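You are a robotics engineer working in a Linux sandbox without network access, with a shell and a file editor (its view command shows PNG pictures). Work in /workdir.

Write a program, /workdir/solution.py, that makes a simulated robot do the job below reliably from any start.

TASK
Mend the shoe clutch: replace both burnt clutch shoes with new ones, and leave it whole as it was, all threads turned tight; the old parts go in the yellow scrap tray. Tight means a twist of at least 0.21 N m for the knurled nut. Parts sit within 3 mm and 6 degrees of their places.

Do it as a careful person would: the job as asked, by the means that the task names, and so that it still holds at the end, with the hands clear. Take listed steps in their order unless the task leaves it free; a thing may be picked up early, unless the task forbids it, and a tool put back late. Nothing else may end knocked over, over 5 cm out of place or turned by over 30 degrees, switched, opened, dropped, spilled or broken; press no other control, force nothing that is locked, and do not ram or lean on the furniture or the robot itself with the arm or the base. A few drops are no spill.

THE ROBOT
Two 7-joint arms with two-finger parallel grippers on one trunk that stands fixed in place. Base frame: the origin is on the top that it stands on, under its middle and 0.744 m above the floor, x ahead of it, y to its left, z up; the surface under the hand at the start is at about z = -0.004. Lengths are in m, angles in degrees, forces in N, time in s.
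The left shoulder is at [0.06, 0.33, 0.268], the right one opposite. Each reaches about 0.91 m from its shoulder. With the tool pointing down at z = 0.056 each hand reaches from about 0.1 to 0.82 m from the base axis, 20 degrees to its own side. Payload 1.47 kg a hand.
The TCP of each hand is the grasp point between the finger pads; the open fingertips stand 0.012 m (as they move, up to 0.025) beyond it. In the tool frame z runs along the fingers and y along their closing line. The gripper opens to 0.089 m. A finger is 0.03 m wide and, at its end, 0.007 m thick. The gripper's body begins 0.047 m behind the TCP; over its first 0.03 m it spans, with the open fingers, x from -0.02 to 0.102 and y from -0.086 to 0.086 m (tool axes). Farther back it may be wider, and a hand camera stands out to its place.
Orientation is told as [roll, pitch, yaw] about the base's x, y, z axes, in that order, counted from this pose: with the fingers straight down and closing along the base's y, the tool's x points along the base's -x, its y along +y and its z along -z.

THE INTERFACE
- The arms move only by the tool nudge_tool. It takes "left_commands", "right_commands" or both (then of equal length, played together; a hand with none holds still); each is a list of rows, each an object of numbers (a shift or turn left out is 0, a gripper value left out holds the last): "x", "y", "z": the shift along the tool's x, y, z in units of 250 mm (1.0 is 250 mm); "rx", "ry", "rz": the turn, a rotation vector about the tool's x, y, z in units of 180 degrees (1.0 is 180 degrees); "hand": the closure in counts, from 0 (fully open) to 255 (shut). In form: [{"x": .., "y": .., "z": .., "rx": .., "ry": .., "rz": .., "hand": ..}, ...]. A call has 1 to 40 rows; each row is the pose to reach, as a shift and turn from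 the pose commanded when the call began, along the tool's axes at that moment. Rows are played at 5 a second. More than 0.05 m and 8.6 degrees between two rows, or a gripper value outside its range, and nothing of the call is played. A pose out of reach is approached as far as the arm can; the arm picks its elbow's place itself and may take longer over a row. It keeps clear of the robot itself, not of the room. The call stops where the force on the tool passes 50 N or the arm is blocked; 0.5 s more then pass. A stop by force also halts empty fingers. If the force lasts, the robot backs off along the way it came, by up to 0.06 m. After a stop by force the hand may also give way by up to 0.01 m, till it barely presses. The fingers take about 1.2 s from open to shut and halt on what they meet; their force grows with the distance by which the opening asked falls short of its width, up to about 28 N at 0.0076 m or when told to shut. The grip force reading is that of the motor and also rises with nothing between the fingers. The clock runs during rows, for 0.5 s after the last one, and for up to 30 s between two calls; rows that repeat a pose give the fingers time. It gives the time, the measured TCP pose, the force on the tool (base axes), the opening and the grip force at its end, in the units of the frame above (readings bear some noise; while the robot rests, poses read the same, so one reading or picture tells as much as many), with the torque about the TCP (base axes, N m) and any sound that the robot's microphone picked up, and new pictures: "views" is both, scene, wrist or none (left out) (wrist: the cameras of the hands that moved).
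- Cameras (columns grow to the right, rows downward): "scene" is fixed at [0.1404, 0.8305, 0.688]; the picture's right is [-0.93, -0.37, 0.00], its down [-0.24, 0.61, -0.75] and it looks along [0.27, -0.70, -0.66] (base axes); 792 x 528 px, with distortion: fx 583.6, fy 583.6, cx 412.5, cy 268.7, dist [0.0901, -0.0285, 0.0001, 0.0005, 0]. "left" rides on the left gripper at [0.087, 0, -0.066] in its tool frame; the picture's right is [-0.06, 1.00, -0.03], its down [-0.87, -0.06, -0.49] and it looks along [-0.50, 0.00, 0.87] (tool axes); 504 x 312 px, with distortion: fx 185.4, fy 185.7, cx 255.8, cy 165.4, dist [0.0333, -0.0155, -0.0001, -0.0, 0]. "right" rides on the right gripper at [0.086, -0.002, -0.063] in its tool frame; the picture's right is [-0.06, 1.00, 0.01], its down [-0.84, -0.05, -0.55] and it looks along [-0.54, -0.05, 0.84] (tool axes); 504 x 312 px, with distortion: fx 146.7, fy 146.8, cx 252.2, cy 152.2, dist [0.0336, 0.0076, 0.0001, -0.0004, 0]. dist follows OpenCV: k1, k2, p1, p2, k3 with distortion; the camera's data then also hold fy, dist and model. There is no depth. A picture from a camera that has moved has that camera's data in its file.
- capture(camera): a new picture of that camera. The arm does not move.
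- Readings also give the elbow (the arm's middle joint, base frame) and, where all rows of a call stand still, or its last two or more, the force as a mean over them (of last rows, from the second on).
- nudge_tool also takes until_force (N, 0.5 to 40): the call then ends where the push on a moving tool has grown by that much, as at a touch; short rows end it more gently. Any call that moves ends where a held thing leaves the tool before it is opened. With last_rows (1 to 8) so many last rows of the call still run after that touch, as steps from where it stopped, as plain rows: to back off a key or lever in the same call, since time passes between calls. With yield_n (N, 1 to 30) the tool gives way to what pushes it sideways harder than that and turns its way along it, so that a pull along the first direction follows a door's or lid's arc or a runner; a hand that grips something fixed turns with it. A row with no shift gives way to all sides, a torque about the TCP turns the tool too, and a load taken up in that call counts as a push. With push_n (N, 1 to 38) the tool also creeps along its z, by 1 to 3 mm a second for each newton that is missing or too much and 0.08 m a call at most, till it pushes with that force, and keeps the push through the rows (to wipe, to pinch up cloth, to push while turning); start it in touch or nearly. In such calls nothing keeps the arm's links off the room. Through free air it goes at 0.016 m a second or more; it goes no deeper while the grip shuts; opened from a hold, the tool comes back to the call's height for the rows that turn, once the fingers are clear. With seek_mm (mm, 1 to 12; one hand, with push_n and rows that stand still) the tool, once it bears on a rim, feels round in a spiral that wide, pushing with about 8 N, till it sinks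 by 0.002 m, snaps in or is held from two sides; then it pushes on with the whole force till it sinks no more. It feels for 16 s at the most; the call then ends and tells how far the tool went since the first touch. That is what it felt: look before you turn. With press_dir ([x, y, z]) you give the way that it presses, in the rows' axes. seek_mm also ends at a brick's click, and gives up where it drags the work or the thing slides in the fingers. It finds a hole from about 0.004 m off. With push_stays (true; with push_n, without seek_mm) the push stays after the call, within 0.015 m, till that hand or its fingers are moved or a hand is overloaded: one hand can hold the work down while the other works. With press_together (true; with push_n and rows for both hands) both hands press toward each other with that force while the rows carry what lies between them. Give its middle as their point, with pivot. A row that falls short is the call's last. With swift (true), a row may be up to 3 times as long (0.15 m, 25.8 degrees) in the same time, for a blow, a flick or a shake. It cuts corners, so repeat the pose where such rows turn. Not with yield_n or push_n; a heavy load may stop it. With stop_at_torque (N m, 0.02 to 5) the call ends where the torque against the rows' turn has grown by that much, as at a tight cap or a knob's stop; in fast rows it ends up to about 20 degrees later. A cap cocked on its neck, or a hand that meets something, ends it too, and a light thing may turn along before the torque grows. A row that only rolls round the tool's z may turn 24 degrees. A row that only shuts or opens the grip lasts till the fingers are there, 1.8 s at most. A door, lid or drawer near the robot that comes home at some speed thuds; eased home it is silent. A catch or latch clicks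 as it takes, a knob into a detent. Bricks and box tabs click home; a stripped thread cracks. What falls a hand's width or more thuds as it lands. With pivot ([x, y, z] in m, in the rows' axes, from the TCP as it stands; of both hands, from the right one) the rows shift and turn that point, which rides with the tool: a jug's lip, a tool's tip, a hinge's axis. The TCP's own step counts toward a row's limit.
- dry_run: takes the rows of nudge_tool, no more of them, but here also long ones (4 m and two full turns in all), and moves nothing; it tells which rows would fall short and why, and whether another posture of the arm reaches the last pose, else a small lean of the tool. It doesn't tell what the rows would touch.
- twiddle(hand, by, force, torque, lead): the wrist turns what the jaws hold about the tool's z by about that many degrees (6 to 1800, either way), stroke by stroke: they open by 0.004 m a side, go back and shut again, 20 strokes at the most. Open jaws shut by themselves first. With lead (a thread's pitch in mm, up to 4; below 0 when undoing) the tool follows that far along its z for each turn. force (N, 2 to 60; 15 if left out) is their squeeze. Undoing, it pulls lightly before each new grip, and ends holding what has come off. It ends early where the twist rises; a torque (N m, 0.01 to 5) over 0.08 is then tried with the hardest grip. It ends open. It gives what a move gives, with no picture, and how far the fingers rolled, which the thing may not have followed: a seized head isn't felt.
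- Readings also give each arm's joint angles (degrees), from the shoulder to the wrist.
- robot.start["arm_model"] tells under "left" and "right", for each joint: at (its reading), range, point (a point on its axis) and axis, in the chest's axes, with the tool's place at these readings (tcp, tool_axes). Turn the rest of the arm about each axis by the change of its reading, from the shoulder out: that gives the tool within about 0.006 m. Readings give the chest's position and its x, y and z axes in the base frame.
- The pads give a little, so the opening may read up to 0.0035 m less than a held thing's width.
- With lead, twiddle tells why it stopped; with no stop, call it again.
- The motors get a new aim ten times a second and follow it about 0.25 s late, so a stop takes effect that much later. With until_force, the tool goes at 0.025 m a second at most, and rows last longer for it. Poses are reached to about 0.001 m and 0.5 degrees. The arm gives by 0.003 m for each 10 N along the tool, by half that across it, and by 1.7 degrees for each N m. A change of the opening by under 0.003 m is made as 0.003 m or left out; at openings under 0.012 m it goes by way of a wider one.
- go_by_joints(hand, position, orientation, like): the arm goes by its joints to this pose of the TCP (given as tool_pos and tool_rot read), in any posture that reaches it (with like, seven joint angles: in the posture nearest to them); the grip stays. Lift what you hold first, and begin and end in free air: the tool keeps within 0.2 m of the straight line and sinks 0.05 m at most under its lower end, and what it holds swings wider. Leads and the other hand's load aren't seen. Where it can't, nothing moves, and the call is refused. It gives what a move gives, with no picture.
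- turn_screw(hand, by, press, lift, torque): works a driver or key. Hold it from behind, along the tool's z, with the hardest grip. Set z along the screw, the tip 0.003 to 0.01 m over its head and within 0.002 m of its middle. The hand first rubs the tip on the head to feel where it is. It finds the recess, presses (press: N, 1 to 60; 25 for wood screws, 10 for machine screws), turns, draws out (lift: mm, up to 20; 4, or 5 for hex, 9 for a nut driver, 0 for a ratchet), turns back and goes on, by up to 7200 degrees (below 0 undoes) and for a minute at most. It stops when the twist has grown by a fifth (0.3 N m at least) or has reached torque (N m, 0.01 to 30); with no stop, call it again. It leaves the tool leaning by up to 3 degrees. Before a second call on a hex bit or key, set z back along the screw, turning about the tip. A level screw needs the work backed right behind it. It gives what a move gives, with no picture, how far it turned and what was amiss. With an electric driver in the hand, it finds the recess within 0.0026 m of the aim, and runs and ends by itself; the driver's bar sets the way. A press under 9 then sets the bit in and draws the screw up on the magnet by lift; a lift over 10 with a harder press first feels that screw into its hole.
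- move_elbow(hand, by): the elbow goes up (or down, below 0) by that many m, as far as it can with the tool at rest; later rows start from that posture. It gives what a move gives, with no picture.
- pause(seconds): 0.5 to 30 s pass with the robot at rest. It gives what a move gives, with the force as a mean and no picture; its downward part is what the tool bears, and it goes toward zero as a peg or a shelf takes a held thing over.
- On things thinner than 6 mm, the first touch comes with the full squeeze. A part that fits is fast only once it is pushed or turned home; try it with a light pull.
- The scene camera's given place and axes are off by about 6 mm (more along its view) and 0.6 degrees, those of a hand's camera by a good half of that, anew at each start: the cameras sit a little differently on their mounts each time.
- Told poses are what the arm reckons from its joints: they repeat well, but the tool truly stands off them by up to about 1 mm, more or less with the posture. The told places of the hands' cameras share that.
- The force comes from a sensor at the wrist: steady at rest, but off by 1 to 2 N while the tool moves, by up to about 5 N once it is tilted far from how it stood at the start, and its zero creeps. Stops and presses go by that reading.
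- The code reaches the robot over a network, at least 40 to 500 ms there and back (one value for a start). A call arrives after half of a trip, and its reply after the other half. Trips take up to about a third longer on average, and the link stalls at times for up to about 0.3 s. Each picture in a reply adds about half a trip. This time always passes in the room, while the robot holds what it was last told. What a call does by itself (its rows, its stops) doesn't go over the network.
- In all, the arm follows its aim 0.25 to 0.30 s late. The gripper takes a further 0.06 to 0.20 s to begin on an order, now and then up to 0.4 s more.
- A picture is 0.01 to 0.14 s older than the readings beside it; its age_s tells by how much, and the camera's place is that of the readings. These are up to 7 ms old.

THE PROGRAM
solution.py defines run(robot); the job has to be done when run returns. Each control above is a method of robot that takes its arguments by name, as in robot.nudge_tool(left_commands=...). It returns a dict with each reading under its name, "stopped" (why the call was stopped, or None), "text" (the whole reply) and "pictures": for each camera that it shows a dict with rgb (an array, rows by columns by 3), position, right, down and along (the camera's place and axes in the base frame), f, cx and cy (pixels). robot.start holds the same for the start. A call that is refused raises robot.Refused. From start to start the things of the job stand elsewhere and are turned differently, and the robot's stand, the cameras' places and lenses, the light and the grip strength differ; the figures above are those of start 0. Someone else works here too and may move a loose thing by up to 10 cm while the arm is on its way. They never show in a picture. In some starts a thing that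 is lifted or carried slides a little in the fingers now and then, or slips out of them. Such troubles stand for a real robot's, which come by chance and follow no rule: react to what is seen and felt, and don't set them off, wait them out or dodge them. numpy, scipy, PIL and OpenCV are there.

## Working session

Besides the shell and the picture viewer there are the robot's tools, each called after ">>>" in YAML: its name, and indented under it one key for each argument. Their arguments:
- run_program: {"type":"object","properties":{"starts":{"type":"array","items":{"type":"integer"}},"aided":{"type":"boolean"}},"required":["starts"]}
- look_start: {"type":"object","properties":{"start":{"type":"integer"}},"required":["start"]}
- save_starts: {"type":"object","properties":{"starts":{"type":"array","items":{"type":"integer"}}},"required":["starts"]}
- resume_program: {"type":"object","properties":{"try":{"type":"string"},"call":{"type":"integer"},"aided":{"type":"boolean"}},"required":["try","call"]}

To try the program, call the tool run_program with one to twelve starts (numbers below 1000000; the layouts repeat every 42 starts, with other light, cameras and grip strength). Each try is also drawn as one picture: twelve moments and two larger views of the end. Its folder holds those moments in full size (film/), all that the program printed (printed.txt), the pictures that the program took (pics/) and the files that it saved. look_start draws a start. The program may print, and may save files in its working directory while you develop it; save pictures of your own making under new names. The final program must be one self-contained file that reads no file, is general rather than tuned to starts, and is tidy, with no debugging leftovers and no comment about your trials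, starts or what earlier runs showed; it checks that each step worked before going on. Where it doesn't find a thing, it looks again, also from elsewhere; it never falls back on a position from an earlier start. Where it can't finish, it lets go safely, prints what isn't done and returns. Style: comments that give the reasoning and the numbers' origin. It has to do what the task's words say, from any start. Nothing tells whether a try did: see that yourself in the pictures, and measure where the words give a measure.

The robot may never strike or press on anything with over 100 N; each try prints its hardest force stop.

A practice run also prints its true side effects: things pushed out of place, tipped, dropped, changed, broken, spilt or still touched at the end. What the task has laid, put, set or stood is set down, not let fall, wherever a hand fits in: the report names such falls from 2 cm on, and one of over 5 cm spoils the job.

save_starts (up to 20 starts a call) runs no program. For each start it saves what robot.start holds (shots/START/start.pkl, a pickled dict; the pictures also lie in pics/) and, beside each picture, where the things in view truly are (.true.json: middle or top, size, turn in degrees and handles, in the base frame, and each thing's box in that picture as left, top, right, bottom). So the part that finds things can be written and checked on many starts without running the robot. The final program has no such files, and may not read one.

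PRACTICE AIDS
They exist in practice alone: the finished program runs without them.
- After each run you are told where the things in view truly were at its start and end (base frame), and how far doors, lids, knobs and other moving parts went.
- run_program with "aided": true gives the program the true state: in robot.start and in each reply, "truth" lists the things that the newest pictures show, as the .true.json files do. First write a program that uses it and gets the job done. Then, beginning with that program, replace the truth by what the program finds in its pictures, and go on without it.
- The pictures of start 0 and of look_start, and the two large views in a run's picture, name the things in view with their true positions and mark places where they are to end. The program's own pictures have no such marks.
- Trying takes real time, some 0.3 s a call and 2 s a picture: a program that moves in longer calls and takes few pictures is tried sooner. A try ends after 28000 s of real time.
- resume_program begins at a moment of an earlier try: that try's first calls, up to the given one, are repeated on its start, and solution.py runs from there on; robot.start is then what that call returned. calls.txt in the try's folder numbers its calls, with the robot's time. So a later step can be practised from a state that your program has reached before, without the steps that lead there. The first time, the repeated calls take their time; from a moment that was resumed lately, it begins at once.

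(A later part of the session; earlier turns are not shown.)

```bash
cd /workdir && cat dev/src/30_arm.py
```

```text
# --------------------------------------------------------------------------------- arms

# The arm's build, read off robot.start["arm_model"]: the joints turn about z, y, z, y, z, y, z
# in turn, and these vectors lead from the shoulder to the elbow, the wrist and the TCP.
UPPER_ARM, FOREARM, HAND = np.array([[52.5, 0, 293], [-77.5, 0, 342.5], [-76, 0, 246.8]])
# Within these angles the elbow stays up and the wrist unflipped, so that a straight move of
# the joints leads from any such posture to any other without folding the arm onto itself.
EASY_LOW, EASY_HIGH = np.array([[-175, -80, -80, 0, -100, -5, -175],
                                [175, 118, 80, 181, 100, 150, 175]])
COLUMN = 74         # how far the robot's own guard keeps the hand from a shoulder's upright axis
MARGIN = 12         # free room wanted round everything on the way between two places
GIVE = 0.15         # mm that the arm yields to a newton across the tool

# Balls (x, y, z, radius) over the right arm's housings; the left arm is its mirror image.
SHOULDER_BALLS = np.array([[0, 75, 0, 58], [0, 70, 95, 58], [0, 0, 100, 58], [0, 0, 200, 66]])
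FOREARM_BALLS = np.array([[0, 0, 0, 56], [0, -70, 0, 56], [-77, -65, 0, 56], [-77, 0, 0, 56],
                          [-77, 0, 70, 50], [-77, 0, 140, 50], [-77, -10, 205, 50],
                          [-77, -35, 275, 52]])
WRIST_BALLS = np.array([[0, 0, 0, 48], [0, -50, 0, 46], [-10, 0, -45, 50]])

# The camera mast between the arms: foot, neck, bracket and the pole that leans back.
MAST = Thing("mast", Shape([Solid(-15, 55, 52), Solid(55, 125, 38),
                            Solid(100, 135, 28, (55, 0), at=frame(x=-32)),
                            Solid(0, 800, 20, at=frame(x=-22, z=120, pitch=-12))]))


@functools.lru_cache(maxsize=None)
def hand_balls(gap):
    """Balls (x, y, z, radius) that cover the hand: the first ten the fingers, then the rest."""
    tip, half = fingertips(gap), gap / 2
    finger = [(x, half + 3.5, tip - 4.5, 4.5) for x in (-11, 0, 11)]
    finger += [(x, half + 7, tip - 20, 8) for x in (-8, 8)]
    knuckle = [(0, half + 9, tip - 40, 15), (0, half + 24, tip - 62, 18),
               (0, half / 2 + 28, -70, 20), (0, 14, -108, 42)]
    mirrored = [(x, side * y, z, r) for x, y, z, r in finger + knuckle for side in (1, -1)]
    camera = [(90, 0, -70, 26), (60, 0, -105, 22), (-42, 0, -95, 24)]
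    return np.array(mirrored + camera + [(0, 0, z, 48) for z in (-150, -190, -230, -270)])


class Arm:
    """One arm: its readings, its kinematics and its calls to the robot."""

    def __init__(self, robot, side):
        self.robot, self.side = robot, side
        model = robot.start["arm_model"][side]
        self.shoulder = (np.array(robot.start["chest position"]) + model["point"][0]) * 1000
        self.signs = np.where(np.arange(7) % 2, 1, np.sign(model["axis"][0][2]))
        self.low, self.high = np.clip(np.array(model["range"], float).T, EASY_LOW, EASY_HIGH)
        x, y, z = self.shoulder
        foot = [Solid(-15, z + 55, COLUMN), Solid(-15, 3, half=(88, 66), at=frame(x=-15))]
        self.column = Thing("column", Shape(foot), frame(x, y))
        self.core = Thing("arm", Shape([Solid(z, z + 330, 80)]), frame(x, y))  # never quite free
        self.camera_error = np.eye(4)    # from the camera's told pose to its true one
        self.held = self.in_hand = None  # the thing in the jaws, and its pose in the tool frame
        self.asked = OPEN                # the opening that the jaws were last asked for
        self.asides = []                 # postures in which it can wait for the other arm
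        self.read(robot.start)

    def read(self, reply, aim=None):
        """Take in the readings after a call that was to end at the pose aim."""
        def value(name):
            return np.array(reply[f"{self.side}_{name}"], float)

        self.tool = frame(*value("tool_pos") * 1000, *value("tool_rot")[::-1]) @ DOWN
        self.joints, self.gap = value("joint angles"), round(float(value("finger_gap")) * 1000, 1)
        self.force = value("wrist_force")
        self.twist = -value("torque") @ self.tool[:3, 2]  # what the hand exerts round its axis
        self.stopped = reply.get("stopped")
        # Rows count from the commanded pose, which a stop or a row out of reach sets back.
        self.aim = self.tool if aim is None or self.stopped or not alike(aim, self.tool, 5, 3) else aim
        if self.held:
            self.held.pose = self.tool @ self.in_hand
            if self.gap < self.asked + 1.2 or "left the tool" in str(self.stopped):
                lost, self.held = self.held, None
                raise Slip(f"the {lost.name} slipped out of the fingers")

    def carry(self, thing, in_hand):
        self.held, self.in_hand = thing, in_hand
        thing.pose, thing.seated = self.tool @ in_hand, False

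    # Kinematics

    def postures(self, pose, last_joint):
        """Joint angles for a tool pose, one row for each angle of the last joint; NaN if none.

        With that joint fixed the wrist's place is known. Its distance from the shoulder gives
        the elbow's angle, its direction joints 5 and 6, and what is left the shoulder's three.
        """
        last = last_joint * self.signs[6]
        wrist = pose[:3, :3] @ turn(2, -last - 180)
        reach = (pose[:3, 3] - self.shoulder) @ wrist - HAND  # shoulder to wrist, wrist's axes
        upper, fore = norm(UPPER_ARM), norm(FOREARM)
        found = []
        with np.errstate(invalid="ignore"):
            bend = np.arccos(((reach ** 2).sum(1) - upper ** 2 - fore ** 2) / (2 * upper * fore))
            q4 = np.degrees(bend + np.arcsin(UPPER_ARM[0] / upper) - np.arcsin(FOREARM[0] / fore))
            same = turn(1, -q4) @ UPPER_ARM + FOREARM  # the same reach in the forearm's axes
            swing = np.arccos(same[:, 2] / np.hypot(reach[:, 0], reach[:, 2]))
            for flip in (1, -1):
                q6 = np.degrees(flip * swing - np.arctan2(reach[:, 0], reach[:, 2]))
                x, y, _ = np.einsum("nij,nj->in", turn(1, q6), reach)
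                q5 = np.degrees(np.arctan2(0, same[:, 0]) - np.arctan2(y, x))
                rest = wrist @ turn(1, -q6) @ turn(2, -q5) @ turn(1, -q4)
                over = np.where(rest[:, 2, 0] > 0, -1, 1)  # the way that keeps joint 3 within 90
                shoulder = np.degrees([np.arctan2(over * rest[:, 1, 2], over * rest[:, 0, 2]),
                                       over * np.arccos(rest[:, 2, 2]),
                                       np.arctan2(over * rest[:, 2, 1], -over * rest[:, 2, 0])])
                found.append(np.stack([*shoulder, q4, wrap(q5), wrap(q6), last], 1))
        return np.where(np.abs(found[0][:, 4:5]) < np.abs(found[1][:, 4:5]), *found) * self.signs

    def strain(self, joints):
        """How awkward postures are: elbow swung aside or joints near their ends (inf beyond)."""
        room = np.nan_to_num(np.minimum(joints - self.low, self.high - joints))
        tight = np.clip(np.array([20, 15, 20, 12, 22, 15, 20]) - room, 0, None).sum(-1)
        stretched = np.clip(50 - joints[..., 3], 0, None)  # the elbow is straight at 23 degrees
        cost = 0.5 * np.abs(joints[..., 2]) + 0.3 * np.abs(joints[..., 4]) + 4 * (tight + stretched)
        return np.where((room.min(-1) > 4) & (stretched < 15), cost, np.inf)

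    def skeleton(self, joints):
        """The tool's poses, and the balls over the arm from the shoulder to the wrist."""
        q = np.moveaxis(np.asarray(joints) * self.signs, -1, 0)
        shoulder_axes = turn(2, q[0]) @ turn(1, q[1])
        upper_axes = shoulder_axes @ turn(2, q[2])
        fore_axes = upper_axes @ turn(1, q[3])
        wrist_axes = fore_axes @ turn(2, q[4]) @ turn(1, q[5])
        elbow = self.shoulder + upper_axes @ UPPER_ARM
        wrist = elbow + fore_axes @ FOREARM
        tool = np.zeros(wrist.shape[:-1] + (4, 4))
        tool[..., :3, :3], tool[..., 3, 3] = wrist_axes @ turn(2, q[6] + 180), 1
        tool[..., :3, 3] = wrist + wrist_axes @ HAND
        parts = ((self.shoulder, shoulder_axes, SHOULDER_BALLS), (elbow, fore_axes, FOREARM_BALLS),
                 (wrist, wrist_axes, WRIST_BALLS))
        centres = [joint[..., None, :] + balls[:, :3] * [1, self.signs[0], 1] @ axes.swapaxes(-1, -2)
                   for joint, axes, balls in parts]
        return tool, np.concatenate(centres, -2), np.concatenate([part[2][:, 3] for part in parts])

    def hand(self):
        return Thing("hand", hand_shape(self.gap), self.tool)

    def limbs(self, joints, with_hand=True):
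        """The arm in a posture, for the other arm to avoid or for pictures to leave out."""
        tool, centres, radii = self.skeleton(joints)
        hand = hand_balls(OPEN)[:None if with_hand else 0]
        balls = np.c_[np.vstack([centres, apply(tool, hand[:, :3])]), np.r_[radii, hand[:, 3] + 10]]
        return Thing("arm", Balls(balls))

    # Calls

    def play(self, rows, gap=None, **options):
        """Play rows, each a shift and turn from the commanded pose, maybe with a new opening."""
        scaled = np.asarray(rows, float) / [250, 250, 250, 180, 180, 180]
        commands = [dict(zip(("x", "y", "z", "rx", "ry", "rz"), row)) for row in scaled.tolist()]
        if gap is not None:
            self.asked = min(gap, OPEN)
            commands[0]["hand"] = round(255 * (1 - self.asked / OPEN))
        reply = self.robot.nudge_tool(**{f"{self.side}_commands": commands}, **options)
        self.read(reply, None if "push_n" in options else self.aim @ change(rows[-1]))

    def jaws(self, gap):
        """Open or shut the jaws; the further rows give them time and the force as a mean."""
        self.play(np.zeros((3, 6)), gap)

    def glide(self, target):
        """Go straight to a pose through free air, easing in and out so as to end at rest."""
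        six = difference(self.aim, target)
        count = int(np.clip(np.ceil(max(norm(six[:3]) / 20, norm(six[3:]) / 5)), 1, 38))
        shares = (1 - np.cos(np.linspace(0, np.pi, count + 1)[1:])) / 2
        self.play([share * six for share in [*shares, 1]])

    def feel(self, target, force, slow=0.0):
        """Go straight toward a pose; tells whether a push of that force ended it early.

        A stop takes 0.25 s, so the last (slow) mm are crept at 7.5 mm/s: a touch there
        overshoots by 2 mm, or 6 N.
        """
        six = difference(self.aim, target)
        length = max(norm(six[:3]), norm(six[3:]), 0.1)
        left = np.r_[np.arange(0, slow, 1.5), np.arange(slow, length, max(5, length / 16))]
        self.play([six * (1 - way / length) for way in left[left < length][::-1]], until_force=force)
        return bool(self.stopped)

    def rise(self, height, force):
        """Feel the way straight up till the tool is at that height, unless it is there."""
        if height > self.aim[2, 3] + 1:
            self.feel(raised(self.aim, height - self.aim[2, 3]), force)

    def swing(self, joints):
        """Go to a posture by the joints; tells whether the robot took the call."""
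        tool = self.skeleton(joints)[0]
        angles = Rotation.from_matrix((tool @ DOWN)[:3, :3]).as_euler("xyz", degrees=True)
        try:
            reply = self.robot.go_by_joints(hand=self.side, position=(tool[:3, 3] / 1000).tolist(),
                                            orientation=angles.tolist(), like=joints.tolist())
        except self.robot.Refused:
            return False
        self.read(reply, tool)
        if self.stopped:
            raise Trouble(f"the {self.side} arm was stopped on its way: {self.stopped}")
        return True

    def seek(self):
        """Feel round for the hole or pin on whose rim the held thing bears."""
        self.play(np.zeros((3, 6)), push_n=8, seek_mm=3)

    def roll(self, angle, rise, step=22, **options):
        """Rise a little and roll the hand round its axis; the last rows bring it to rest."""
        angles = np.linspace(0, angle, int(np.ceil(abs(angle) / step)) + 1)
        self.play([[0, 0, -rise, 0, 0, part] for part in [*angles, *[angle] * 3]], **options)

    def give_way(self, free_force):
        """Step aside as far as the arm is bent by a level push; tells the step."""
        step = np.r_[GIVE * (self.force - free_force)[:2], 0]
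        if norm(step) > 0.4:
            self.glide(frame(*step) @ self.aim)
        return step


Choice = namedtuple("Choice", "cost index postures")


class Room:
    """The free space for one arm, with its jaws at some opening and maybe a load in them."""

    def __init__(self, arm, things, level, gap, load=None):
        self.arm, self.things, self.level = arm, things, level
        self.balls = hand_balls(round(gap))
        if load:  # its points get a radius under 0, since it must touch where it is set down
            shape, in_hand = load
            points = apply(in_hand, shape.edges[::len(shape.edges) // 40 + 1, :3])
            self.balls = np.vstack([self.balls, np.c_[points, np.full(len(points), -2.5)]])

    def around_hand(self, tools):
        """Room round the hand at each pose: first to the robot's body, then to all else."""
        centres, radii = apply(tools, self.balls[:, :3]), self.balls[:, 3]
        distances = [np.minimum(self.arm.column.distance(centres), MAST.distance(centres)),
                     centres[..., 2] - self.level, *(thing.distance(centres) for thing in self.things)]
        return (np.stack(distances, 1) - radii).min(2)

    def around_arm(self, joints):
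        """The same for the links behind the hand, in each posture."""
        _, centres, radii = self.arm.skeleton(joints)
        own, far = MAST.distance(centres), centres[:, -5:]  # only the far links can fold back
        housing = (norm(far[:, :, None] - centres[:, None, :2], axis=3) - radii[:2]).min(2)
        own[:, -5:] = np.min([own[:, -5:], self.arm.column.distance(far) + 12, housing - 12], axis=0)
        distances = [own, centres[..., 2] - self.level - 120,  # well over all small things
                     *(thing.distance(centres) for thing in self.things if thing.shape not in SMALL)]
        return (np.stack(distances, 1) - radii).min(2)

    def choose(self, options, start=None):
        """The best of the options, with the postures at its poses, or None.

        An option is (cost, poses): the hand is to pass through these poses with its last joint
        at one angle. Tight room, awkward postures and the way from the start add to its cost.
        """
        def crowding(room):
            cost = 4 * np.clip(12 - room[:, 0], 0, None) + 3 * np.clip(20 - room[:, 1:], 0, None).sum(1)
            return np.where(room.min(1) > 1, cost, np.inf)

        if not options:
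            return None
        stack = np.array([pose for _, poses in options for pose in poses])
        bounds = np.cumsum([0] + [len(poses) for _, poses in options])[:-1]
        costs = np.maximum.reduceat(crowding(self.around_hand(stack)), bounds)
        costs += [cost for cost, _ in options]
        best, last_joint = Choice(np.inf, None, None), np.arange(-170, 171, 2.0)
        for index in np.argsort(costs, kind="stable"):
            if costs[index] >= best.cost:
                break
            joints = np.stack([self.arm.postures(pose, last_joint) for pose in options[index][1]], 1)
            total = costs[index] + self.arm.strain(joints).max(1)
            if start is not None:
                total += 0.1 * np.abs(np.nan_to_num(joints[:, 0]) - start).max(1)
            order = [i for i in np.argsort(total)[:24] if total[i] < best.cost]
            if order:
                tight = crowding(self.around_arm(joints[order].reshape(-1, 7)))
                total = total[order] + tight.reshape(len(order), -1).max(1)
                if total.min() < best.cost:
                    best = Choice(total.min(), index, joints[order[total.argmin()]])
        return best if np.isfinite(best.cost) else None

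    def around(self, joints):
        return np.hstack([self.around_hand(self.arm.skeleton(joints)[0]), self.around_arm(joints)])

    def _passable(self, a, b, allowed):
        joints = np.linspace(a, b, int(np.abs(b - a).max() / 2) + 3)
        path = self.arm.skeleton(joints)[0][:, :3, 3]
        # go_by_joints refuses ways that stray by 200 mm or sink by 50 mm.
        strays = norm(path - np.linspace(path[0], path[-1], len(path)), axis=1).max() > 160
        sinks = min(path[0, 2], path[-1, 2]) - path[:, 2].min() > 35
        return not strays and not sinks and (self.around(joints) > allowed).all()

    def route(self, start, goal, seed=0):
        """Postures that lead on to the goal by free straight moves of the joints, or None.

        The stations to choose from lie over both ends and scattered between them. The
        shortest chain is checked leg by leg, and blocked legs are struck out.
        """
        ends = self.around(np.array([start, goal]))
        if ends[1].min() < -3:
            return None
        allowed = np.minimum(ends.min(0) - 2, MARGIN / (1 + seed // 5))  # late tries take less
        if not seed and self._passable(start, goal, allowed):
            return [goal]
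        over = [self.arm.postures(raised(self.arm.skeleton(end)[0], height), end[6:])[0]
                for height in (40, 90, 160, 240) for end in (start, goal)]
        stations = np.array([s for s in (start, goal, *over) if np.isfinite(s).all()])
        chance = np.random.default_rng(seed)
        a, b = stations[chance.integers(len(stations), size=(2, 400))]
        scatter = chance.normal(size=(400, 7)) * chance.uniform(0, 25, (400, 1))
        extra = np.vstack([stations[2:], a + chance.random((400, 1)) * (b - a) + scatter])
        upright = self.arm.skeleton(extra)[0][:, 2, 2] < -0.8  # a load hangs, at 37 degrees at most
        usable = upright & np.isfinite(self.arm.strain(extra)) & (self.around(extra) > allowed).all(1)
        stations = np.vstack([start, goal, extra[usable][:150]])
        legs = np.abs(stations[:, None] - stations)
        legs = legs.max(2) + 0.3 * legs.mean(2) + 45  # a call costs as long as 45 degrees of way
        legs[:, 2:] += 0.3 * self.arm.strain(stations[2:])
        legs[0, 1] = legs[1, 0] = 0
        free = set()
        for _ in range(400):
            before = dijkstra(legs, indices=0, return_predecessors=True)[1]
            if before[1] < 0:
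                break
            chain = [1]
            while chain[0]:
                chain.insert(0, before[chain[0]])
            for i, j in zip(chain, chain[1:]):
                if (i, j) not in free and not self._passable(stations[i], stations[j], allowed):
                    legs[i, j] = legs[j, i] = 0
                    break
                free.add((i, j))
            else:
                return list(stations[chain[1:]])
        return None
```

```bash
cd /workdir && cat dev/src/40_bench.py
```

```text
# -------------------------------------------------------------------------------- bench

# The clutch is bolted square to the bench. The wall runs 535 mm behind it, on the leaflet's
# side, and the bench's nearest edge 338 mm before it.
WALL = Shape([Solid(-800, 2000, half=(3000, 500), at=frame(y=500 + 500))])
HIGH = 340   # at this height a hand clears the leaflet (265 mm), the tallest thing about
SURE = 0.45  # the evidence from which a thing counts as seen; chance gives up to about 0.3


class Bench:
    """What is known of the workplace: finds the things, and takes the arms between them."""

    def __init__(self, robot):
        self.robot = robot
        self.arms = [Arm(robot, side) for side in ("left", "right")]
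        self.level = -5.0  # the robot stands on plates on the bench; measured in the survey
        self.things, self.shots, self.spares = [], [], []
        self.base = self.drum = self.nut = self.tray = self.clutter = None
        self.sought = []  # the things that were looked for in the present move

    def add(self, *description, seated=False):
        self.things.append(Thing(*description, seated=seated))
        return self.things[-1]

    def besides(self, *these):
        return [thing for thing in self.things if thing not in these]

    def stack(self):
        return [thing for thing in self.things if thing.seated]

    # Moving

    def other(self, arm):
        return self.arms[arm is self.arms[0]]

    def room(self, arm, gap=OPEN, load=None, without=(), other_at=None):
        """The free space for an arm, with the other one in a posture or making what room it can."""
        other = self.other(arm)
        if other_at is None:
            limbs = other.core if other.asides else other.limbs(other.joints)
        else:
            limbs = other.limbs(other_at)
        return Room(arm, self.besides(arm.held, *without) + [other.column, limbs], self.level, gap, load)

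    def list_asides(self, arm):
        """Find the postures, high up and round its outer side, in which an arm can wait."""
        other = self.other(arm)
        room = Room(arm, [*self.things, other.column, other.core], self.level, OPEN)
        for angle in np.sign(arm.shoulder[1]) * np.arange(-45, 136, 15):
            places = [arm.shoulder + polar(radius, angle) for radius in (320, 420)]
            choices = [room.choose([(0, [frame(x, y, 400, angle + 180) @ DOWN])]) for x, y, _ in places]
            if arm.asides and not any(choices):  # the arm could not swing past here
                break
            arm.asides += [choice.postures[0] for choice in choices if choice]

    def travel(self, arm, postures, turns=2):
        """Take an arm to the first of the postures that it needs; tells whether it got there.

        The other arm makes room first. If it cannot get past, it is this one's turn to do so.
        """
        other, needed = self.other(arm), [arm.limbs(joints) for joints in postures]

        def cost(joints):
            balls = other.limbs(joints).shape
            air = min((limbs.distance(balls.centres) - balls.radii).min() for limbs in needed)
            swing = np.abs(joints - other.joints)[:6].max()
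            return 0.5 * swing + max(80 - air, 0) + 8 * max(25 - air, 0) if air > 0 else np.inf

        for aside in sorted([other.joints, *(other.asides if turns else [])], key=cost)[:14]:
            if np.isfinite(cost(aside)) and self._route(arm, postures[0], aside) and (
                    aside is other.joints or self.travel(other, [aside], turns - 1)):
                return self._drive(arm, postures[0])
        return False

    def _route(self, arm, posture, other_at, first=0):
        room = self.room(arm, arm.gap, arm.held and (arm.held.shape, arm.in_hand), other_at=other_at)
        return room.route(arm.joints, posture, first) or room.route(arm.joints, posture, first + 5)

    def _drive(self, arm, posture):
        for attempt in range(5):
            legs = self._route(arm, posture, self.other(arm).joints, attempt)
            if not legs:
                break
            while arm.swing(legs[0]):
                astray = np.abs(arm.joints - legs.pop(0)).max() > 8
                if not legs:
                    return True
                if astray:  # the rest of the way was checked from another posture
                    break
        return False

    # Looking

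    def shot(self, reply, camera):
        parts = [MAST]
        for arm in self.arms:
            parts += [arm.column, arm.hand(), arm.limbs(arm.joints, arm.side != camera)]
        arm = next((arm for arm in self.arms if arm.side == camera), None)
        return Shot(reply["pictures"][camera], parts, arm)

    def look(self, arm):
        return self.shot(self.robot.capture(camera=arm.side), arm.side)

    def look_at(self, pose, height, arms=None, unlike=None):
        """A picture from over a place, if an arm gets there; from another side than a given one."""
        options = []
        for yaw, (back, lean) in itertools.product(range(0, 360, 20), ((-50, 15), (20, 0), (110, 0))):
            same = 0 if unlike is None else 180 - abs(wrap(yaw - heading(unlike.hand.pose @ DOWN)))
            tool = frame(*pose[:2, 3], self.level + height, yaw) @ frame(-back, pitch=lean) @ DOWN
            options.append((0.5 * same + 0.4 * max(back, 0), [tool]))
        choices = [(self.room(arm, arm.gap).choose(options, arm.joints), arm)
                   for arm in arms or self.arms]
        for choice, arm in sorted(filter(all, choices), key=lambda c: (bool(c[1].held), c[0].cost)):
            if self.travel(arm, choice.postures):
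                return self.look(arm)
        return None

    def look_round(self, pose, height, arms=None):
        """Two pictures of a place from opposite sides, as far as an arm gets there."""
        first = self.look_at(pose, height, arms)
        second = first and self.look_at(pose, height, [first.arm], first)
        return [shot for shot in (first, second) if shot]

    def track(self, shots, thing):
        """Measure a loose thing anew where it was; tells whether it showed there."""
        score, pose = rank(shots, thing.shape, [thing.pose], self.besides(thing))[0]
        if score > SURE:
            x, y, _ = pose[:3, 3] - thing.pose[:3, 3]
            thing.seen_at(nudged(thing.pose, [x, y, 0, 0, 0, heading(pose @ inv(thing.pose))]))
        return score > SURE

    def realign(self, shots):
        """Shift the clutch to where these pictures show it.

        An arm truly stands up to 1 mm off its readings, differently in each posture, and its
        camera shares that. So the clutch is measured from where the hand is about to work.
        """
        base, stack = self.base.pose, self.stack()

        def place(thing, six):
            return base @ change(six) @ inv(base) @ thing.pose

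        views = [View(shot, thing.shape, functools.partial(place, thing), self.besides(thing))
                 for shot in shots for thing in stack]
        x, y, z, _, _, yaw = fit(views, BOLTED, (2.5, 1.5, 1.5))
        for thing in stack:
            thing.pose = place(thing, [x, y, z, 0, 0, yaw])

    def is_taken(self, shape, pose, but=None):
        """Whether the upper half of a shape at a pose would lie in a thing that is known already."""
        points = apply(pose, shape.edges[:, :3])
        points = points[points[:, 2] > points[:, 2].mean()]
        return any(np.mean(thing.distance(points) < 2) > 0.25 for thing in self.besides(but))

    def take_stock(self, shot, but=None):
        """Check the loose things in view, and look for any that is gone; tells whether one was."""
        gone = []
        for thing in self.besides(but, *self.sought, *self.stack(), *(arm.held for arm in self.arms)):
            if thing.shape in SMALL and apart(thing.pose, shot.hand.pose) < 230:
                self.track([shot], thing)
                others = self.besides(thing)
                pose = refine([shot], thing.shape, thing.pose, others)
                edges, share = shot.edges(thing.shape, pose, others)
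                if share > 0.3 and shot.agreement(edges, [pose])[0] < SURE - 0.05:
                    gone.append(thing)
        for thing in gone:
            self.find_again(thing)
        return bool(gone)

    def find_again(self, thing):
        """Look for a thing that was moved or has fallen, ever more widely; tells whether found."""
        self.sought.append(thing)
        for height, reach, cell in ((200, 130, 1.5), (300, 260, 2), (380, 450, 2.5)):
            shots = self.look_round(thing.pose, height)
            score, pose = self.likeliest(shots, thing, thing.pose, reach, cell)
            if score > SURE - 0.1 and reach > 130:
                shots = self.look_round(pose, 200)
                score, pose = self.likeliest(shots, thing, pose, 20, 1.5)
            if score > SURE:
                thing.seen_at(pose)
                self.take_stock(shots[-1])
                return True
        return False

    def likeliest(self, shots, thing, around, reach, cell):
        """The pose within reach of a place at which a thing shows best, as (evidence, pose).

        Most often it lies on the bench. But a fallen part may also lean on another, or rest on
        the clutch at any height.
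        """
        shape, others, (x, y) = thing.shape, self.besides(thing), around[:2, 3]

        def best(guesses, count, **how):
            found = rank(shots, shape, guesses, others, **how)
            return [pair for pair in found if not self.is_taken(shape, pair[1], thing)][:count]

        if not shots:
            return 0, None
        lies = LIES.get(shape, [FLAT])
        guesses = [guess for lie in lies for guess in
                   search(shots, shape, frame(x, y, self.level) @ lie, others, reach, cell, 4)]
        lying = best(guesses, 1)
        areas = [(frame(x, y, self.level + z), reach) for z in (8, 18)]
        if apart(around, self.base.pose) < reach + 60:
            areas += [(raised(self.base.pose, z), 60) for z in range(30, 101, 10)]
        guesses += [guess for (middle, wide), lie in itertools.product(areas, lies[::3])
                    for guess in search(shots, shape, middle @ lie, others, wide, cell, 3)]
        guesses = [pose for _, pose in best(guesses, 10, spread=LEANING)]
        leaning = best(guesses + [tumble(shots, shape, guess, others) for guess in guesses], 1,
                       spread=LEANING, widths=(2.5, 1.5))
        leaning = [(score - 0.06, pose) for score, pose in leaning]  # more unknowns always fit better
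        return max([(0, None), *lying, *leaning], key=lambda pair: pair[0])

    # The first survey

    def survey(self):
        """Find everything, from so high up that nothing on the bench is in the way."""
        self.shots = [self.shot(self.robot.start, arm.side) for arm in self.arms]
        for arm in self.arms:
            arm.glide(raised(arm.tool, max(HIGH - arm.tool[2, 3], 15)))
            self.shots.append(self.look(arm))
            self.calibrate_on_fingers(arm)
        self.find_clutch()
        self.find_leaflet()
        for arm in self.arms:
            self.list_asides(arm)
        fixed = self.things
        for radius, phase in ((200, 0), (280, 36), (120, 18)):
            ring = [frame(*polar(radius, angle + phase)) for angle in range(0, 360, 72)]
            shots = [self.look_at(step @ self.base.pose, HIGH) for step in ring]
            self.shots += [shot for shot in shots if shot]
            self.things = list(fixed)
            for arm in self.arms:
                self.calibrate_on_fingers(arm)
            self.measure_clutch()
            missing = self.find_tray_and_spares()
            if not missing:
                break
        else:
            raise Trouble(f"not to be seen: {', '.join(missing)}")
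        self.clutter = self.add("clutter", self.find_clutter())

    @staticmethod
    def _seen_with_error(shot, pose, error):
        """Where a pose would seem to be in a picture if its camera had another error."""
        return shot.camera @ inv(shot.told @ change(error)) @ pose

    def _finger_views(self, arm, part):
        return [View(shot, shot.hand.shape, lambda values, shot=shot: self._seen_with_error(
            shot, shot.hand.pose, values[part]), []) for shot in self.shots if shot.arm is arm]

    def calibrate_on_fingers(self, arm):
        """A hand's camera sits some 3.5 mm and 0.35 degrees off; the fingers in view tell how."""
        views, shifts = self._finger_views(arm, slice(6)), both_ways(12, 2)
        first = scan(views[-5:], shifts, shifts, shifts[::2], [0], [0], [0])
        arm.camera_error = change(fit(views, CAMERA_SPREAD, first=first))

    def find_clutch(self):
        """Find the drum. The fixed camera is aimed at the work, but is too rough for more."""
        scenes = [self.shot(self.robot.start, "scene"),
                  self.shot(self.robot.capture(camera="scene"), "scene")]
        middle = frame(z=self.level + DRUM_SEAT)
        for roll in (90, 90, 90, 0):
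            shots = scenes + self.shots
            guesses = [guess for shot in shots for guess in search([shot], DRUM, middle, [], 1200, 4, 2)]
            found = [[rank([shot], DRUM, [guess], [], spread=LEVEL, widths=(7, 4, 2))[0]
                      for shot in shots] for guess in guesses]
            best = max(found, key=lambda fits: sum(max(score - 0.3, 0) for score, _ in fits))
            best.sort(key=lambda pair: -pair[0])
            if best[1][0] > SURE:  # in two pictures, so it is no picture of a drum
                x, y, _ = best[0][1][:3, 3]
                pose = frame(x, y, self.level, heading(best[0][1]))
                self.base = self.add("base", BASE, pose, seated=True)
                self.drum = self.add("drum", DRUM, raised(pose, DRUM_SEAT), seated=True)
                self.nut = self.add("nut", NUT, raised(pose, NUT_SEAT), seated=True)
                return
            for arm in self.arms:  # turn the hands where they are, to look to other sides
                toward = -np.sign(self.robot.start[f"{arm.side}_joint angles"][6]) * arm.signs[6]
                arm.glide(arm.tool @ frame(yaw=toward * roll))
                self.shots.append(self.look(arm))
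        raise Trouble("the clutch is not to be seen")

    def measure_clutch(self):
        """Fit the drum's place and both cameras' errors together, to all pictures so far."""
        drum = sweep(self.shots, DRUM, self.drum.pose, self.besides(self.drum),
                     both_ways(20, 4), both_ways(12, 4), both_ways(5, 5))
        views, first = [], [np.zeros(6)]
        for arm, part in zip(self.arms, (slice(6, 12), slice(12, 18))):
            first.append(difference(np.eye(4), arm.camera_error))
            views += self._finger_views(arm, part)
            views += [View(shot, DRUM, lambda values, shot=shot, part=part: self._seen_with_error(
                shot, drum @ change(values[:6]), values[part]), self.besides(self.drum))
                for shot in self.shots if shot.arm is arm]
        values = fit(views, LEVEL + 2 * CAMERA_SPREAD, (5, 4, 2.5, 1.5), np.concatenate(first))
        drum = drum @ change(values[:6])
        self.arms[0].camera_error, self.arms[1].camera_error = change(values[6:12]), change(values[12:])
        self.level = drum[2, 3] - DRUM_SEAT
        self.drum.pose = levelled(drum)
        self.nut.pose = raised(self.drum.pose, NUT_SEAT - DRUM_SEAT)

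        def base(yaw):
            return frame(*drum[:2, 3], self.level, yaw[0])

        score = sum(shot.agreement(BASE.edges[BASE.edges[:, 2] > 5], [base([yaw]) for yaw in range(90)])
                    for shot in self.shots)
        self.base.pose = base([score.argmax()])

    def find_tray_and_spares(self):
        """Find the tray and the two new shoes; tells what is missing."""
        middle, missing = self.base.pose, []
        guesses = search(self.shots, TRAY, middle, self.things, 500, 3, 4)
        trays = [pose for score, pose in rank(self.shots, TRAY, guesses, self.things)
                 if score > SURE and self.is_yellow(pose)]
        if trays:
            self.tray = self.add("tray", TRAY, trays[0])
        else:
            missing.append("the yellow tray")
        self.spares = []
        guesses = search(self.shots, NEW_SHOE, middle, self.things, 500, 2.2, 12)
        for score, pose in rank(self.shots, NEW_SHOE, guesses, self.things, widths=(2.5, 1.5)):
            if score > SURE and len(self.spares) < 2 and not self.is_taken(NEW_SHOE, pose):
                self.spares.append(self.add("new shoe", NEW_SHOE, pose))
        return missing + ["a new shoe"] * (2 - len(self.spares))

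    def find_leaflet(self):
        """Find the leaflet, which faces the clutch from some side, and with it the wall."""
        face = LEAFLET.edges[:len(LEAFLET.edges) // 2:2]
        guesses = np.array([self.base.pose @ frame(yaw=yaw) @ frame(x, y)
                            for yaw in range(0, 360, 4) for x in range(-240, 241, 20)
                            for y in range(160, 361, 16)])
        shot = None
        for _ in range(3):
            shot = self.look_at(self.base.pose, HIGH, unlike=shot)
            self.shots += [shot] if shot else []
            self.measure_clutch()
            score = sum(shot.agreement(face, guesses, blur=2.5) for shot in self.shots)
            best = [sweep(self.shots, LEAFLET, guess, self.things, both_ways(20, 4), [0], both_ways(4, 1))
                    for guess in guesses[np.argsort(-score)[:4]]]
            score, pose = rank(self.shots, LEAFLET, best, self.things)[0]
            if score > SURE:
                behind = heading(pose) - wrap(heading(pose) - heading(self.base.pose), 90)
                self.add("leaflet", LEAFLET, pose)
                self.add("wall", WALL, frame(*self.base.pose[:3, 3], behind))
                return
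        raise Trouble("the leaflet is not to be seen, so there is no telling where there is room")

    def is_yellow(self, pose):
        floor = apply(pose, np.vstack([rectangle(x, x, TRAY_FLOOR) for x in (10, 20, 30)]))
        colours = [shot.colour(floor, self.things) for shot in self.shots]
        return any(c is not None and min(c[:2]) - c[2] > 0.5 for c in colours)

    def find_clutter(self):
        """Balls over the painted parts of the neighbouring job, whatever their form.

        A point of space is taken as filled if it looks far more colourful than the bench in
        nearly every picture.
        """
        steps = np.arange(-600, 601, 20)
        points = np.array(list(itertools.product(steps, steps, range(10, 170, 20))), float)
        points = points + self.base.pose[:3, 3]
        points = points[np.min([thing.distance(points) for thing in self.things], axis=0) > 45]
        bare = apply(self.base.pose, arc(180, 0, step=10)[:, :3])
        votes, views = np.zeros(len(points)), np.zeros(len(points))
        for shot in self.shots:
            wood = shot.colour(bare, self.things)
            if wood is not None:
                tint = np.log(shot.image + 4) - wood
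                gaudy = cv2.dilate(np.float32(np.ptp(tint, axis=2) > 0.5), np.ones((5, 5)))
                eye = shot.camera[:3, 3]
                behind = eye + (points - eye) * (eye[2] - self.level) / (eye[2] - points[:, 2:])
                seen = shot.sees(behind, self.things)  # no known thing lies on the same ray
                columns, rows = shot.project(points[seen]).round().astype(int).T
                votes[seen] += gaudy[rows, columns]
                views += seen
        points = points[(votes >= 3) & (votes >= 0.8 * views)]
        return Balls(np.c_[points, np.full(len(points), 17)])
```

```bash
cd /workdir && cat dev/src/50_handling.py
```

```text
# ----------------------------------------------------------------------------- handling

# A way to hold a part: the tool's pose in the part's frame, the width between the pads, the
# opening on the way to it, and what it costs against the best grip.
Grip = namedtuple("Grip", "tool width opening cost")
# An arm with a grip on a part at some pose, and its postures over that pose and at it.
Hold = namedtuple("Hold", "cost arm grip pose postures")


def grip_across(width, tips, yaw, x=0.0, lean=0, cost=0, along=0):
    """The grip whose fingertips stand so high over the part's foot; leaning, their corners.

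    along moves it round a shoe's ring by that angle.
    """
    tips += 15 * abs(np.sin(np.radians(lean)))
    tool = frame(SHOE_MIDDLE + x, 0, tips, yaw, lean) @ frame(z=fingertips(width)) @ DOWN
    return Grip(frame(-SHOE_MIDDLE, yaw=along) @ tool, width, min(width + 12, 86), cost)


# Nut, drum and plate are held round their bosses. On the hub a shoe can only be held by the
# outer corners of its ends, with the fingers a little outward so that they miss its neighbours;
# a small lean keeps the wrist off a shoulder that stands close by.
GRIPS = {shape: [grip_across(width, tips, yaw) for yaw in range(0, 360, 15)]
         for shape, width, tips in ((NUT, 30, 2.3), (DRUM, 32, 35.9), (PLATE, 34, 5.2))}
GRIPS[NEW_SHOE] = GRIPS[BURNT_SHOE] = [
    grip_across(77, tips, yaw, x, lean * side, cost) for yaw, side in ((0, 1), (180, -1))
    for tips, x, lean, cost in ((4, 2.5, 0, 0), (3, 2.5, 7, 30), (4, 4, -7, 40),
                                (2.5, 1, 16, 80), (2.5, 0, 27, 130), (2.5, -2.5, 38, 200))]
# These give a shoe a quarter turn round its ends. The camera lets the hand lean by 28 degrees
# one way, which leaves 62 for the other; the tips stay off the bench before and after.
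TURNING = [grip_across(77, 1.5, yaw, x, lean) for yaw, x, lean in
           ((0, -10, 62), (180, -3.5, -28), (0, -3, -28), (180, 5, 62))]


def when_lying(lie, grips):
    """The grips that take a part lying that way from the same sides as these take a flat one."""
    return [grip._replace(tool=inv(lie) @ grip.tool) for grip in grips]


def fetching_grips(shoe):
    """All grips that will do to fetch a shoe out of a tight spot, however it lies.

    They take it by its ends, across its ring or by its faces: leaning, or so shallow that the
    tips stay over the clutch's base.
    """
    ring = 33 if shoe is NEW_SHOE else 30
    places = [(77, 0, -2, 0), (77, 0, -11, 0)] + [(ring, 90, ring / 2 - 14, a) for a in both_ways(24, 12)]
    slants = [(3, lean) for lean in both_ways(36, 9)] + [(13, lean) for lean in both_ways(8, 8)]
    flat = GRIPS[shoe] + TURNING + [
        grip_across(width, tips, yaw + half, x, lean, 8 * tips + 2 * abs(lean) + abs(along), along)
        for width, yaw, x, along in places for half in (0, 180) for tips, lean in slants]
    faces = [grip_across(20, 12, yaw, 0, lean, abs(lean)) for yaw in (90, 270) for lean in both_ways(24, 12)]
    return flat + when_lying(UPSIDE_DOWN, flat) + when_lying(ON_ENDS, faces) + when_lying(ON_BACK, faces)


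TOUCH = 5        # a push that is surely one: the force reading is off by up to 2 N on the move
ON_EDGE = 1 / 3  # mm that a shoe's middle rises for each degree that it leans on its edge


class Handler(Bench):
    """Takes parts and sets them down, checking each step."""

    def __init__(self, robot):
        super().__init__(robot)
        self.barred = []  # the holds that have proved to be blocked in the present move

    def at_clutch(self, pose):
        return apart(pose, self.base.pose) < 60

    def over(self, pose, grip):
        """The pose from which a part is lowered: clear of the shaft, or of a parked drum.

        The way down runs in the plane of the pads, which leans if the part does.
        """
        height = self.level + (SHAFT_TOP + 16 if self.at_clutch(pose) else 62)
        across = (pose @ grip.tool)[:3, 1]
        return frame(*([0, 0, 1] - across[2] * across) * max(height - pose[2, 3], 21)) @ pose

    # Planning

    def hold(self, arm, grip, thing, pose):
        """How an arm can bring a thing to a pose or take it from there, or None."""
        tools = [self.over(pose, grip) @ grip.tool, pose @ grip.tool]
        if norm(pose[:3, 3] - arm.shoulder) > 900 or tilt(tools[1]) < 110 or any(
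                old.arm is arm and alike(old.pose @ old.grip.tool, tools[1], 50, 60)
                for old in self.barred):
            return None
        load = None if pose is thing.pose else (thing.shape, inv(grip.tool))
        cost = grip.cost + 6 * abs(wrap(tilt(pose), 90))
        choice = self.room(arm, grip.opening, load, [thing]).choose([(cost, tools)], arm.joints)
        return choice and Hold(choice.cost, arm, grip, pose, choice.postures)

    def holds(self, thing, poses, ways, enough=48):
        """Holds of a thing at the first of these poses in these ways (arm, grip), best first."""
        holds = (self.hold(arm, grip, thing, pose) for pose in poses for arm, grip in ways)
        return sorted(itertools.islice(filter(None, holds), enough), key=lambda hold: hold.cost)

    def ways(self, grips):
        return list(itertools.product(self.arms, grips))

    def free_spots(self, thing, lie=FLAT):
        """Poses on the bare bench that leave room for the fingers round each shoe.

        The bench is crowded, so snug spots come first: they keep the wide ones for other parts.
        """
        grid = np.array([(x, y, 0) for x in both_ways(260, 20) for y in both_ways(260, 20)])
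        spots, air = apply(self.base.pose, grid), np.inf
        for other in [*self.besides(thing), MAST, *(arm.column for arm in self.arms)]:
            wide = other.shape in SHOES or other is self.clutter
            for z in (5, 50, 110):
                air = np.minimum(air, other.distance(spots + [0, 0, z]) - (32 if wide else 12))
        air -= max(thing.shape.radius, 40)  # the open fingers need that much round the nut
        for old in self.barred:
            air[norm(spots - old.pose[:3, 3], axis=1) < 45] = 0
        order = np.argsort(air + 0.1 * norm(grid, axis=1))
        return [frame(*spots[i], yaw + 20 * (i % 3)) @ lie for i in order if air[i] > 0
                for yaw in range(0, 360, 60)]

    def plan(self, thing, targets):
        """The hold by which to take a thing so that the same hand can bring it to a target."""
        best, least = None, np.inf
        picks = self.holds(thing, [thing.pose], self.ways(GRIPS[thing.shape]))
        for count, pick in enumerate(picks):
            if pick.cost >= least or (best and count * len(targets) > 200):
                break
            puts = self.holds(thing, targets, [(pick.arm, pick.grip)])
            if puts and pick.cost + puts[0].cost < least:
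                best, least = pick, pick.cost + puts[0].cost
        return best

    def plan_relay(self, thing, targets):
        """For a thing that no hand can bring all the way: a hold, and the spots to leave it at.

        From those spots it can be taken to a target or, if it lies wrongly, be turned onward.
        """
        grips = GRIPS[thing.shape]
        stages = [(FLAT, [(put.arm, put.grip) for put in self.holds(thing, targets, self.ways(grips))[:2]])]
        if thing.shape in SHOES and not thing.seated:
            grips = fetching_grips(thing.shape)
            stages += [(ON_ENDS, self.ways(TURNING[:2])), (ON_BACK, self.ways(TURNING[2:])),
                       (UPSIDE_DOWN, self.ways(when_lying(UPSIDE_DOWN, TURNING)))]

        def spots(lie, onward):
            return [hold.pose for hold in self.holds(thing, self.free_spots(thing, lie), onward, 500)]

        picks = self.holds(thing, [thing.pose], self.ways(grips), None)
        for lie, onward in stages:
            handy = spots(lie, onward)
            for pick in picks:
                balls = hand_balls(pick.grip.opening)
                if (apply(lie @ pick.grip.tool, balls[:, :3])[:, 2] > balls[:, 3]).all() and (
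                        self.holds(thing, handy, [(pick.arm, pick.grip)], 1)):
                    return pick, functools.partial(spots, lie, onward)
        raise Trouble(f"no hand has room to move the {thing.name}")

    # Taking

    def move(self, thing, targets):
        """Bring a thing to one of the poses that targets() lists, trying again where need be."""
        for _ in range(12):
            pick, goal = self.plan(thing, targets()), targets
            if not pick:
                pick, goal = self.plan_relay(thing, targets())
            if self.reach(pick, thing) and self.deliver(pick, thing, goal) and goal is targets:
                self.barred, self.sought = [], []
                return
        raise Trouble(f"the {thing.name} could not be moved")

    def deliver(self, hold, thing, targets):
        """Take a gripped thing to a target, or else set it aside; tells whether it got there."""
        arm = hold.arm
        try:
            if self.lift(hold, thing) and self.put(hold, targets):
                return True
            if arm.held:
                self.put(hold, lambda: self.free_spots(thing))
        except Slip as slip:
            print(f"Note: {slip}; looking for it.")
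            arm.jaws(hold.grip.opening)
            arm.rise(self.level + 190, 2 * TOUCH)  # clear even of a drum on top of the shaft
            thing.pose = frame(*thing.pose[:2, 3], self.level, heading(thing.pose))
            self.recover(thing)
        if arm.held:
            raise Trouble(f"there is no place for the {thing.name}")
        return False

    def recover(self, thing):
        thing.seated = False
        if not self.find_again(thing):
            raise Trouble(f"the {thing.name} is not to be seen")

    def reach(self, hold, thing):
        """Look at a thing from just over it and shut the jaws on it; tells whether they hold it."""
        arm, grip = hold.arm, hold.grip
        if abs(arm.gap - grip.opening) > 3:
            arm.jaws(grip.opening)
        if not self.travel(arm, hold.postures):
            self.barred.append(hold)
            return False
        shot = self.look(arm)
        if thing.seated:
            self.realign([shot])
        elif not self.track([shot], thing) and thing not in self.sought:
            self.recover(thing)
            return False
        if self.take_stock(shot, thing) or not alike(hold.pose, thing.pose, 6, 8):
            return False
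        arm.glide(self.over(thing.pose, grip) @ grip.tool)
        free_force, top = arm.force, arm.aim
        if not arm.feel(thing.pose @ grip.tool, TOUCH, slow=6) and self.shut(hold):
            thing.pose = frame(*arm.give_way(free_force)) @ thing.pose
            return True
        arm.jaws(grip.opening)
        arm.feel(top, 2 * TOUCH)
        if not thing.seated:
            self.recover(thing)
        return False

    @staticmethod
    def shut(hold):
        """Shut the jaws; tells whether they met the grip's width, less what the pads give.

        From 8 mm under the width they press with full force. A shoe's slanted ends get less, or
        the jaws would shoot it out if it slipped.
        """
        arm, width = hold.arm, hold.grip.width
        arm.jaws(width - (5 if width > 70 else 10))
        return abs(arm.gap - width) < 3.5

    def lift(self, hold, thing):
        """Draw a gripped thing straight up; what sits tight gets a firmer pull, step by step."""
        arm = hold.arm
        arm.carry(thing, inv(hold.grip.tool))
        top = self.over(thing.pose, hold.grip) @ hold.grip.tool
        for force in (12, 20, 32):
            if not arm.feel(top, force):
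                return True
        self.let_go(hold)
        return False

    def let_go(self, hold):
        """Open the jaws and rise till they are clear."""
        arm, grip = hold.arm, hold.grip
        arm.held = None
        arm.jaws(grip.opening)
        arm.feel(self.over(arm.tool @ inv(grip.tool), grip) @ grip.tool, 2 * TOUCH)

    # Setting down

    def measure_in_hand(self, shot):
        """See how the held thing sits in the fingers now: it may have sunk, swung or turned."""
        arm, thing = shot.arm, shot.arm.held

        def place(values):
            return arm.tool @ change(values[:6]) @ arm.in_hand @ np.diag([1 + values[6]] * 3 + [1])

        others = self.besides(thing)
        views = [View(shot, thing.shape, place, others)]
        shifts, turns = both_ways(4.5, 1.5), both_ways(8, 4) if thing.shape.period > 20 else [0]
        first = scan(views, shifts, [0], shifts, [0], both_ways(12, 3), turns, [0])
        # Edges seem up to 0.3 mm off. A seventh unknown, the size, keeps that from passing as depth.
        spread = GRIPPED + (0.3 / thing.shape.radius,)
        fits = [fit(views, spread, (2.5, 1.5, 1.5), guess) for guess in (0, first)]
        score, values = max(((evidence([shot], thing.shape, place(values), others), values)
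                             for values in fits), key=lambda pair: pair[0])
        if score > SURE:
            arm.carry(thing, change(values[:6]) @ arm.in_hand)

    def bring(self, hold, targets):
        """Carry the held thing till it hangs true over the best target; tells that hold, or None."""
        arm, thing = hold.arm, hold.arm.held
        for _ in range(6):
            puts = self.holds(thing, targets(), [(arm, hold.grip)])
            if not puts:
                break
            if not self.travel(arm, puts[0].postures):
                self.barred.append(puts[0])
                continue
            target = puts[0].pose
            on_base = inv(self.base.pose) @ target
            for _ in range(3):
                shot = self.look(arm)
                self.measure_in_hand(shot)
                if self.at_clutch(target):
                    self.realign([shot])
                    target = self.base.pose @ on_base
                elif self.take_stock(shot):
                    break
                settled = alike(thing.pose, self.over(target, hold.grip), 2, 2)
                arm.glide(self.over(target, hold.grip) @ inv(arm.in_hand))
                if settled:
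                    return puts[0]._replace(pose=target)
        return None

    def lower(self, arm, target):
        """Lower the held thing till it bears; tells whether that is at the target's height.

        On the clutch it meets the pins or the shaft in its last 30 mm, and where it is caught
        on one of them it stands at least 4 mm too high.
        """
        def down_by(depth):
            return raised(arm.aim, arm.tool[2, 3] - arm.aim[2, 3] - depth)

        def sinks_home(slow=34, within=2.7):
            arm.feel(down_by(arm.held.pose[2, 3] - target[2, 3] + 4), TOUCH, slow)
            return arm.held.pose[2, 3] - target[2, 3] < within

        free_force = arm.force
        if not self.at_clutch(target):
            return sinks_home(10, 5)
        height = np.inf
        for _ in range(5):
            if sinks_home():
                return True
            if height - arm.tool[2, 3] > 1.5:  # a new rim: under a push its chamfer shows the way
                height = arm.tool[2, 3]
                arm.glide(down_by(3))
                arm.give_way(free_force)
            else:
                arm.seek()
        return sinks_home()

    def put(self, hold, targets):
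        """Set the held thing down on a target; tells whether it is then seen to lie there."""
        arm, thing = hold.arm, hold.arm.held
        for _ in range(3):
            put = self.bring(hold, targets)
            if not put:
                break
            target, top, seat = put.pose, arm.aim, self.at_clutch(put.pose)
            if self.lower(arm, target):
                self.let_go(hold)
                lean = tilt(target)
                thing.pose = target if lean > 45 else raised(levelled(target), -ON_EDGE * lean)
                if not self.track([self.look(arm)], thing):
                    self.recover(thing)
                there = alike(thing.pose, target, *((2.5, 4) if seat else (12, 25)))
                thing.seated = seat and there
                return there
            arm.rise(top[2, 3], 4 * TOUCH)
            if not seat:  # something must have been moved there
                self.barred.append(put)
                for shot in self.look_round(target, 260):
                    self.take_stock(shot)
        return False
```

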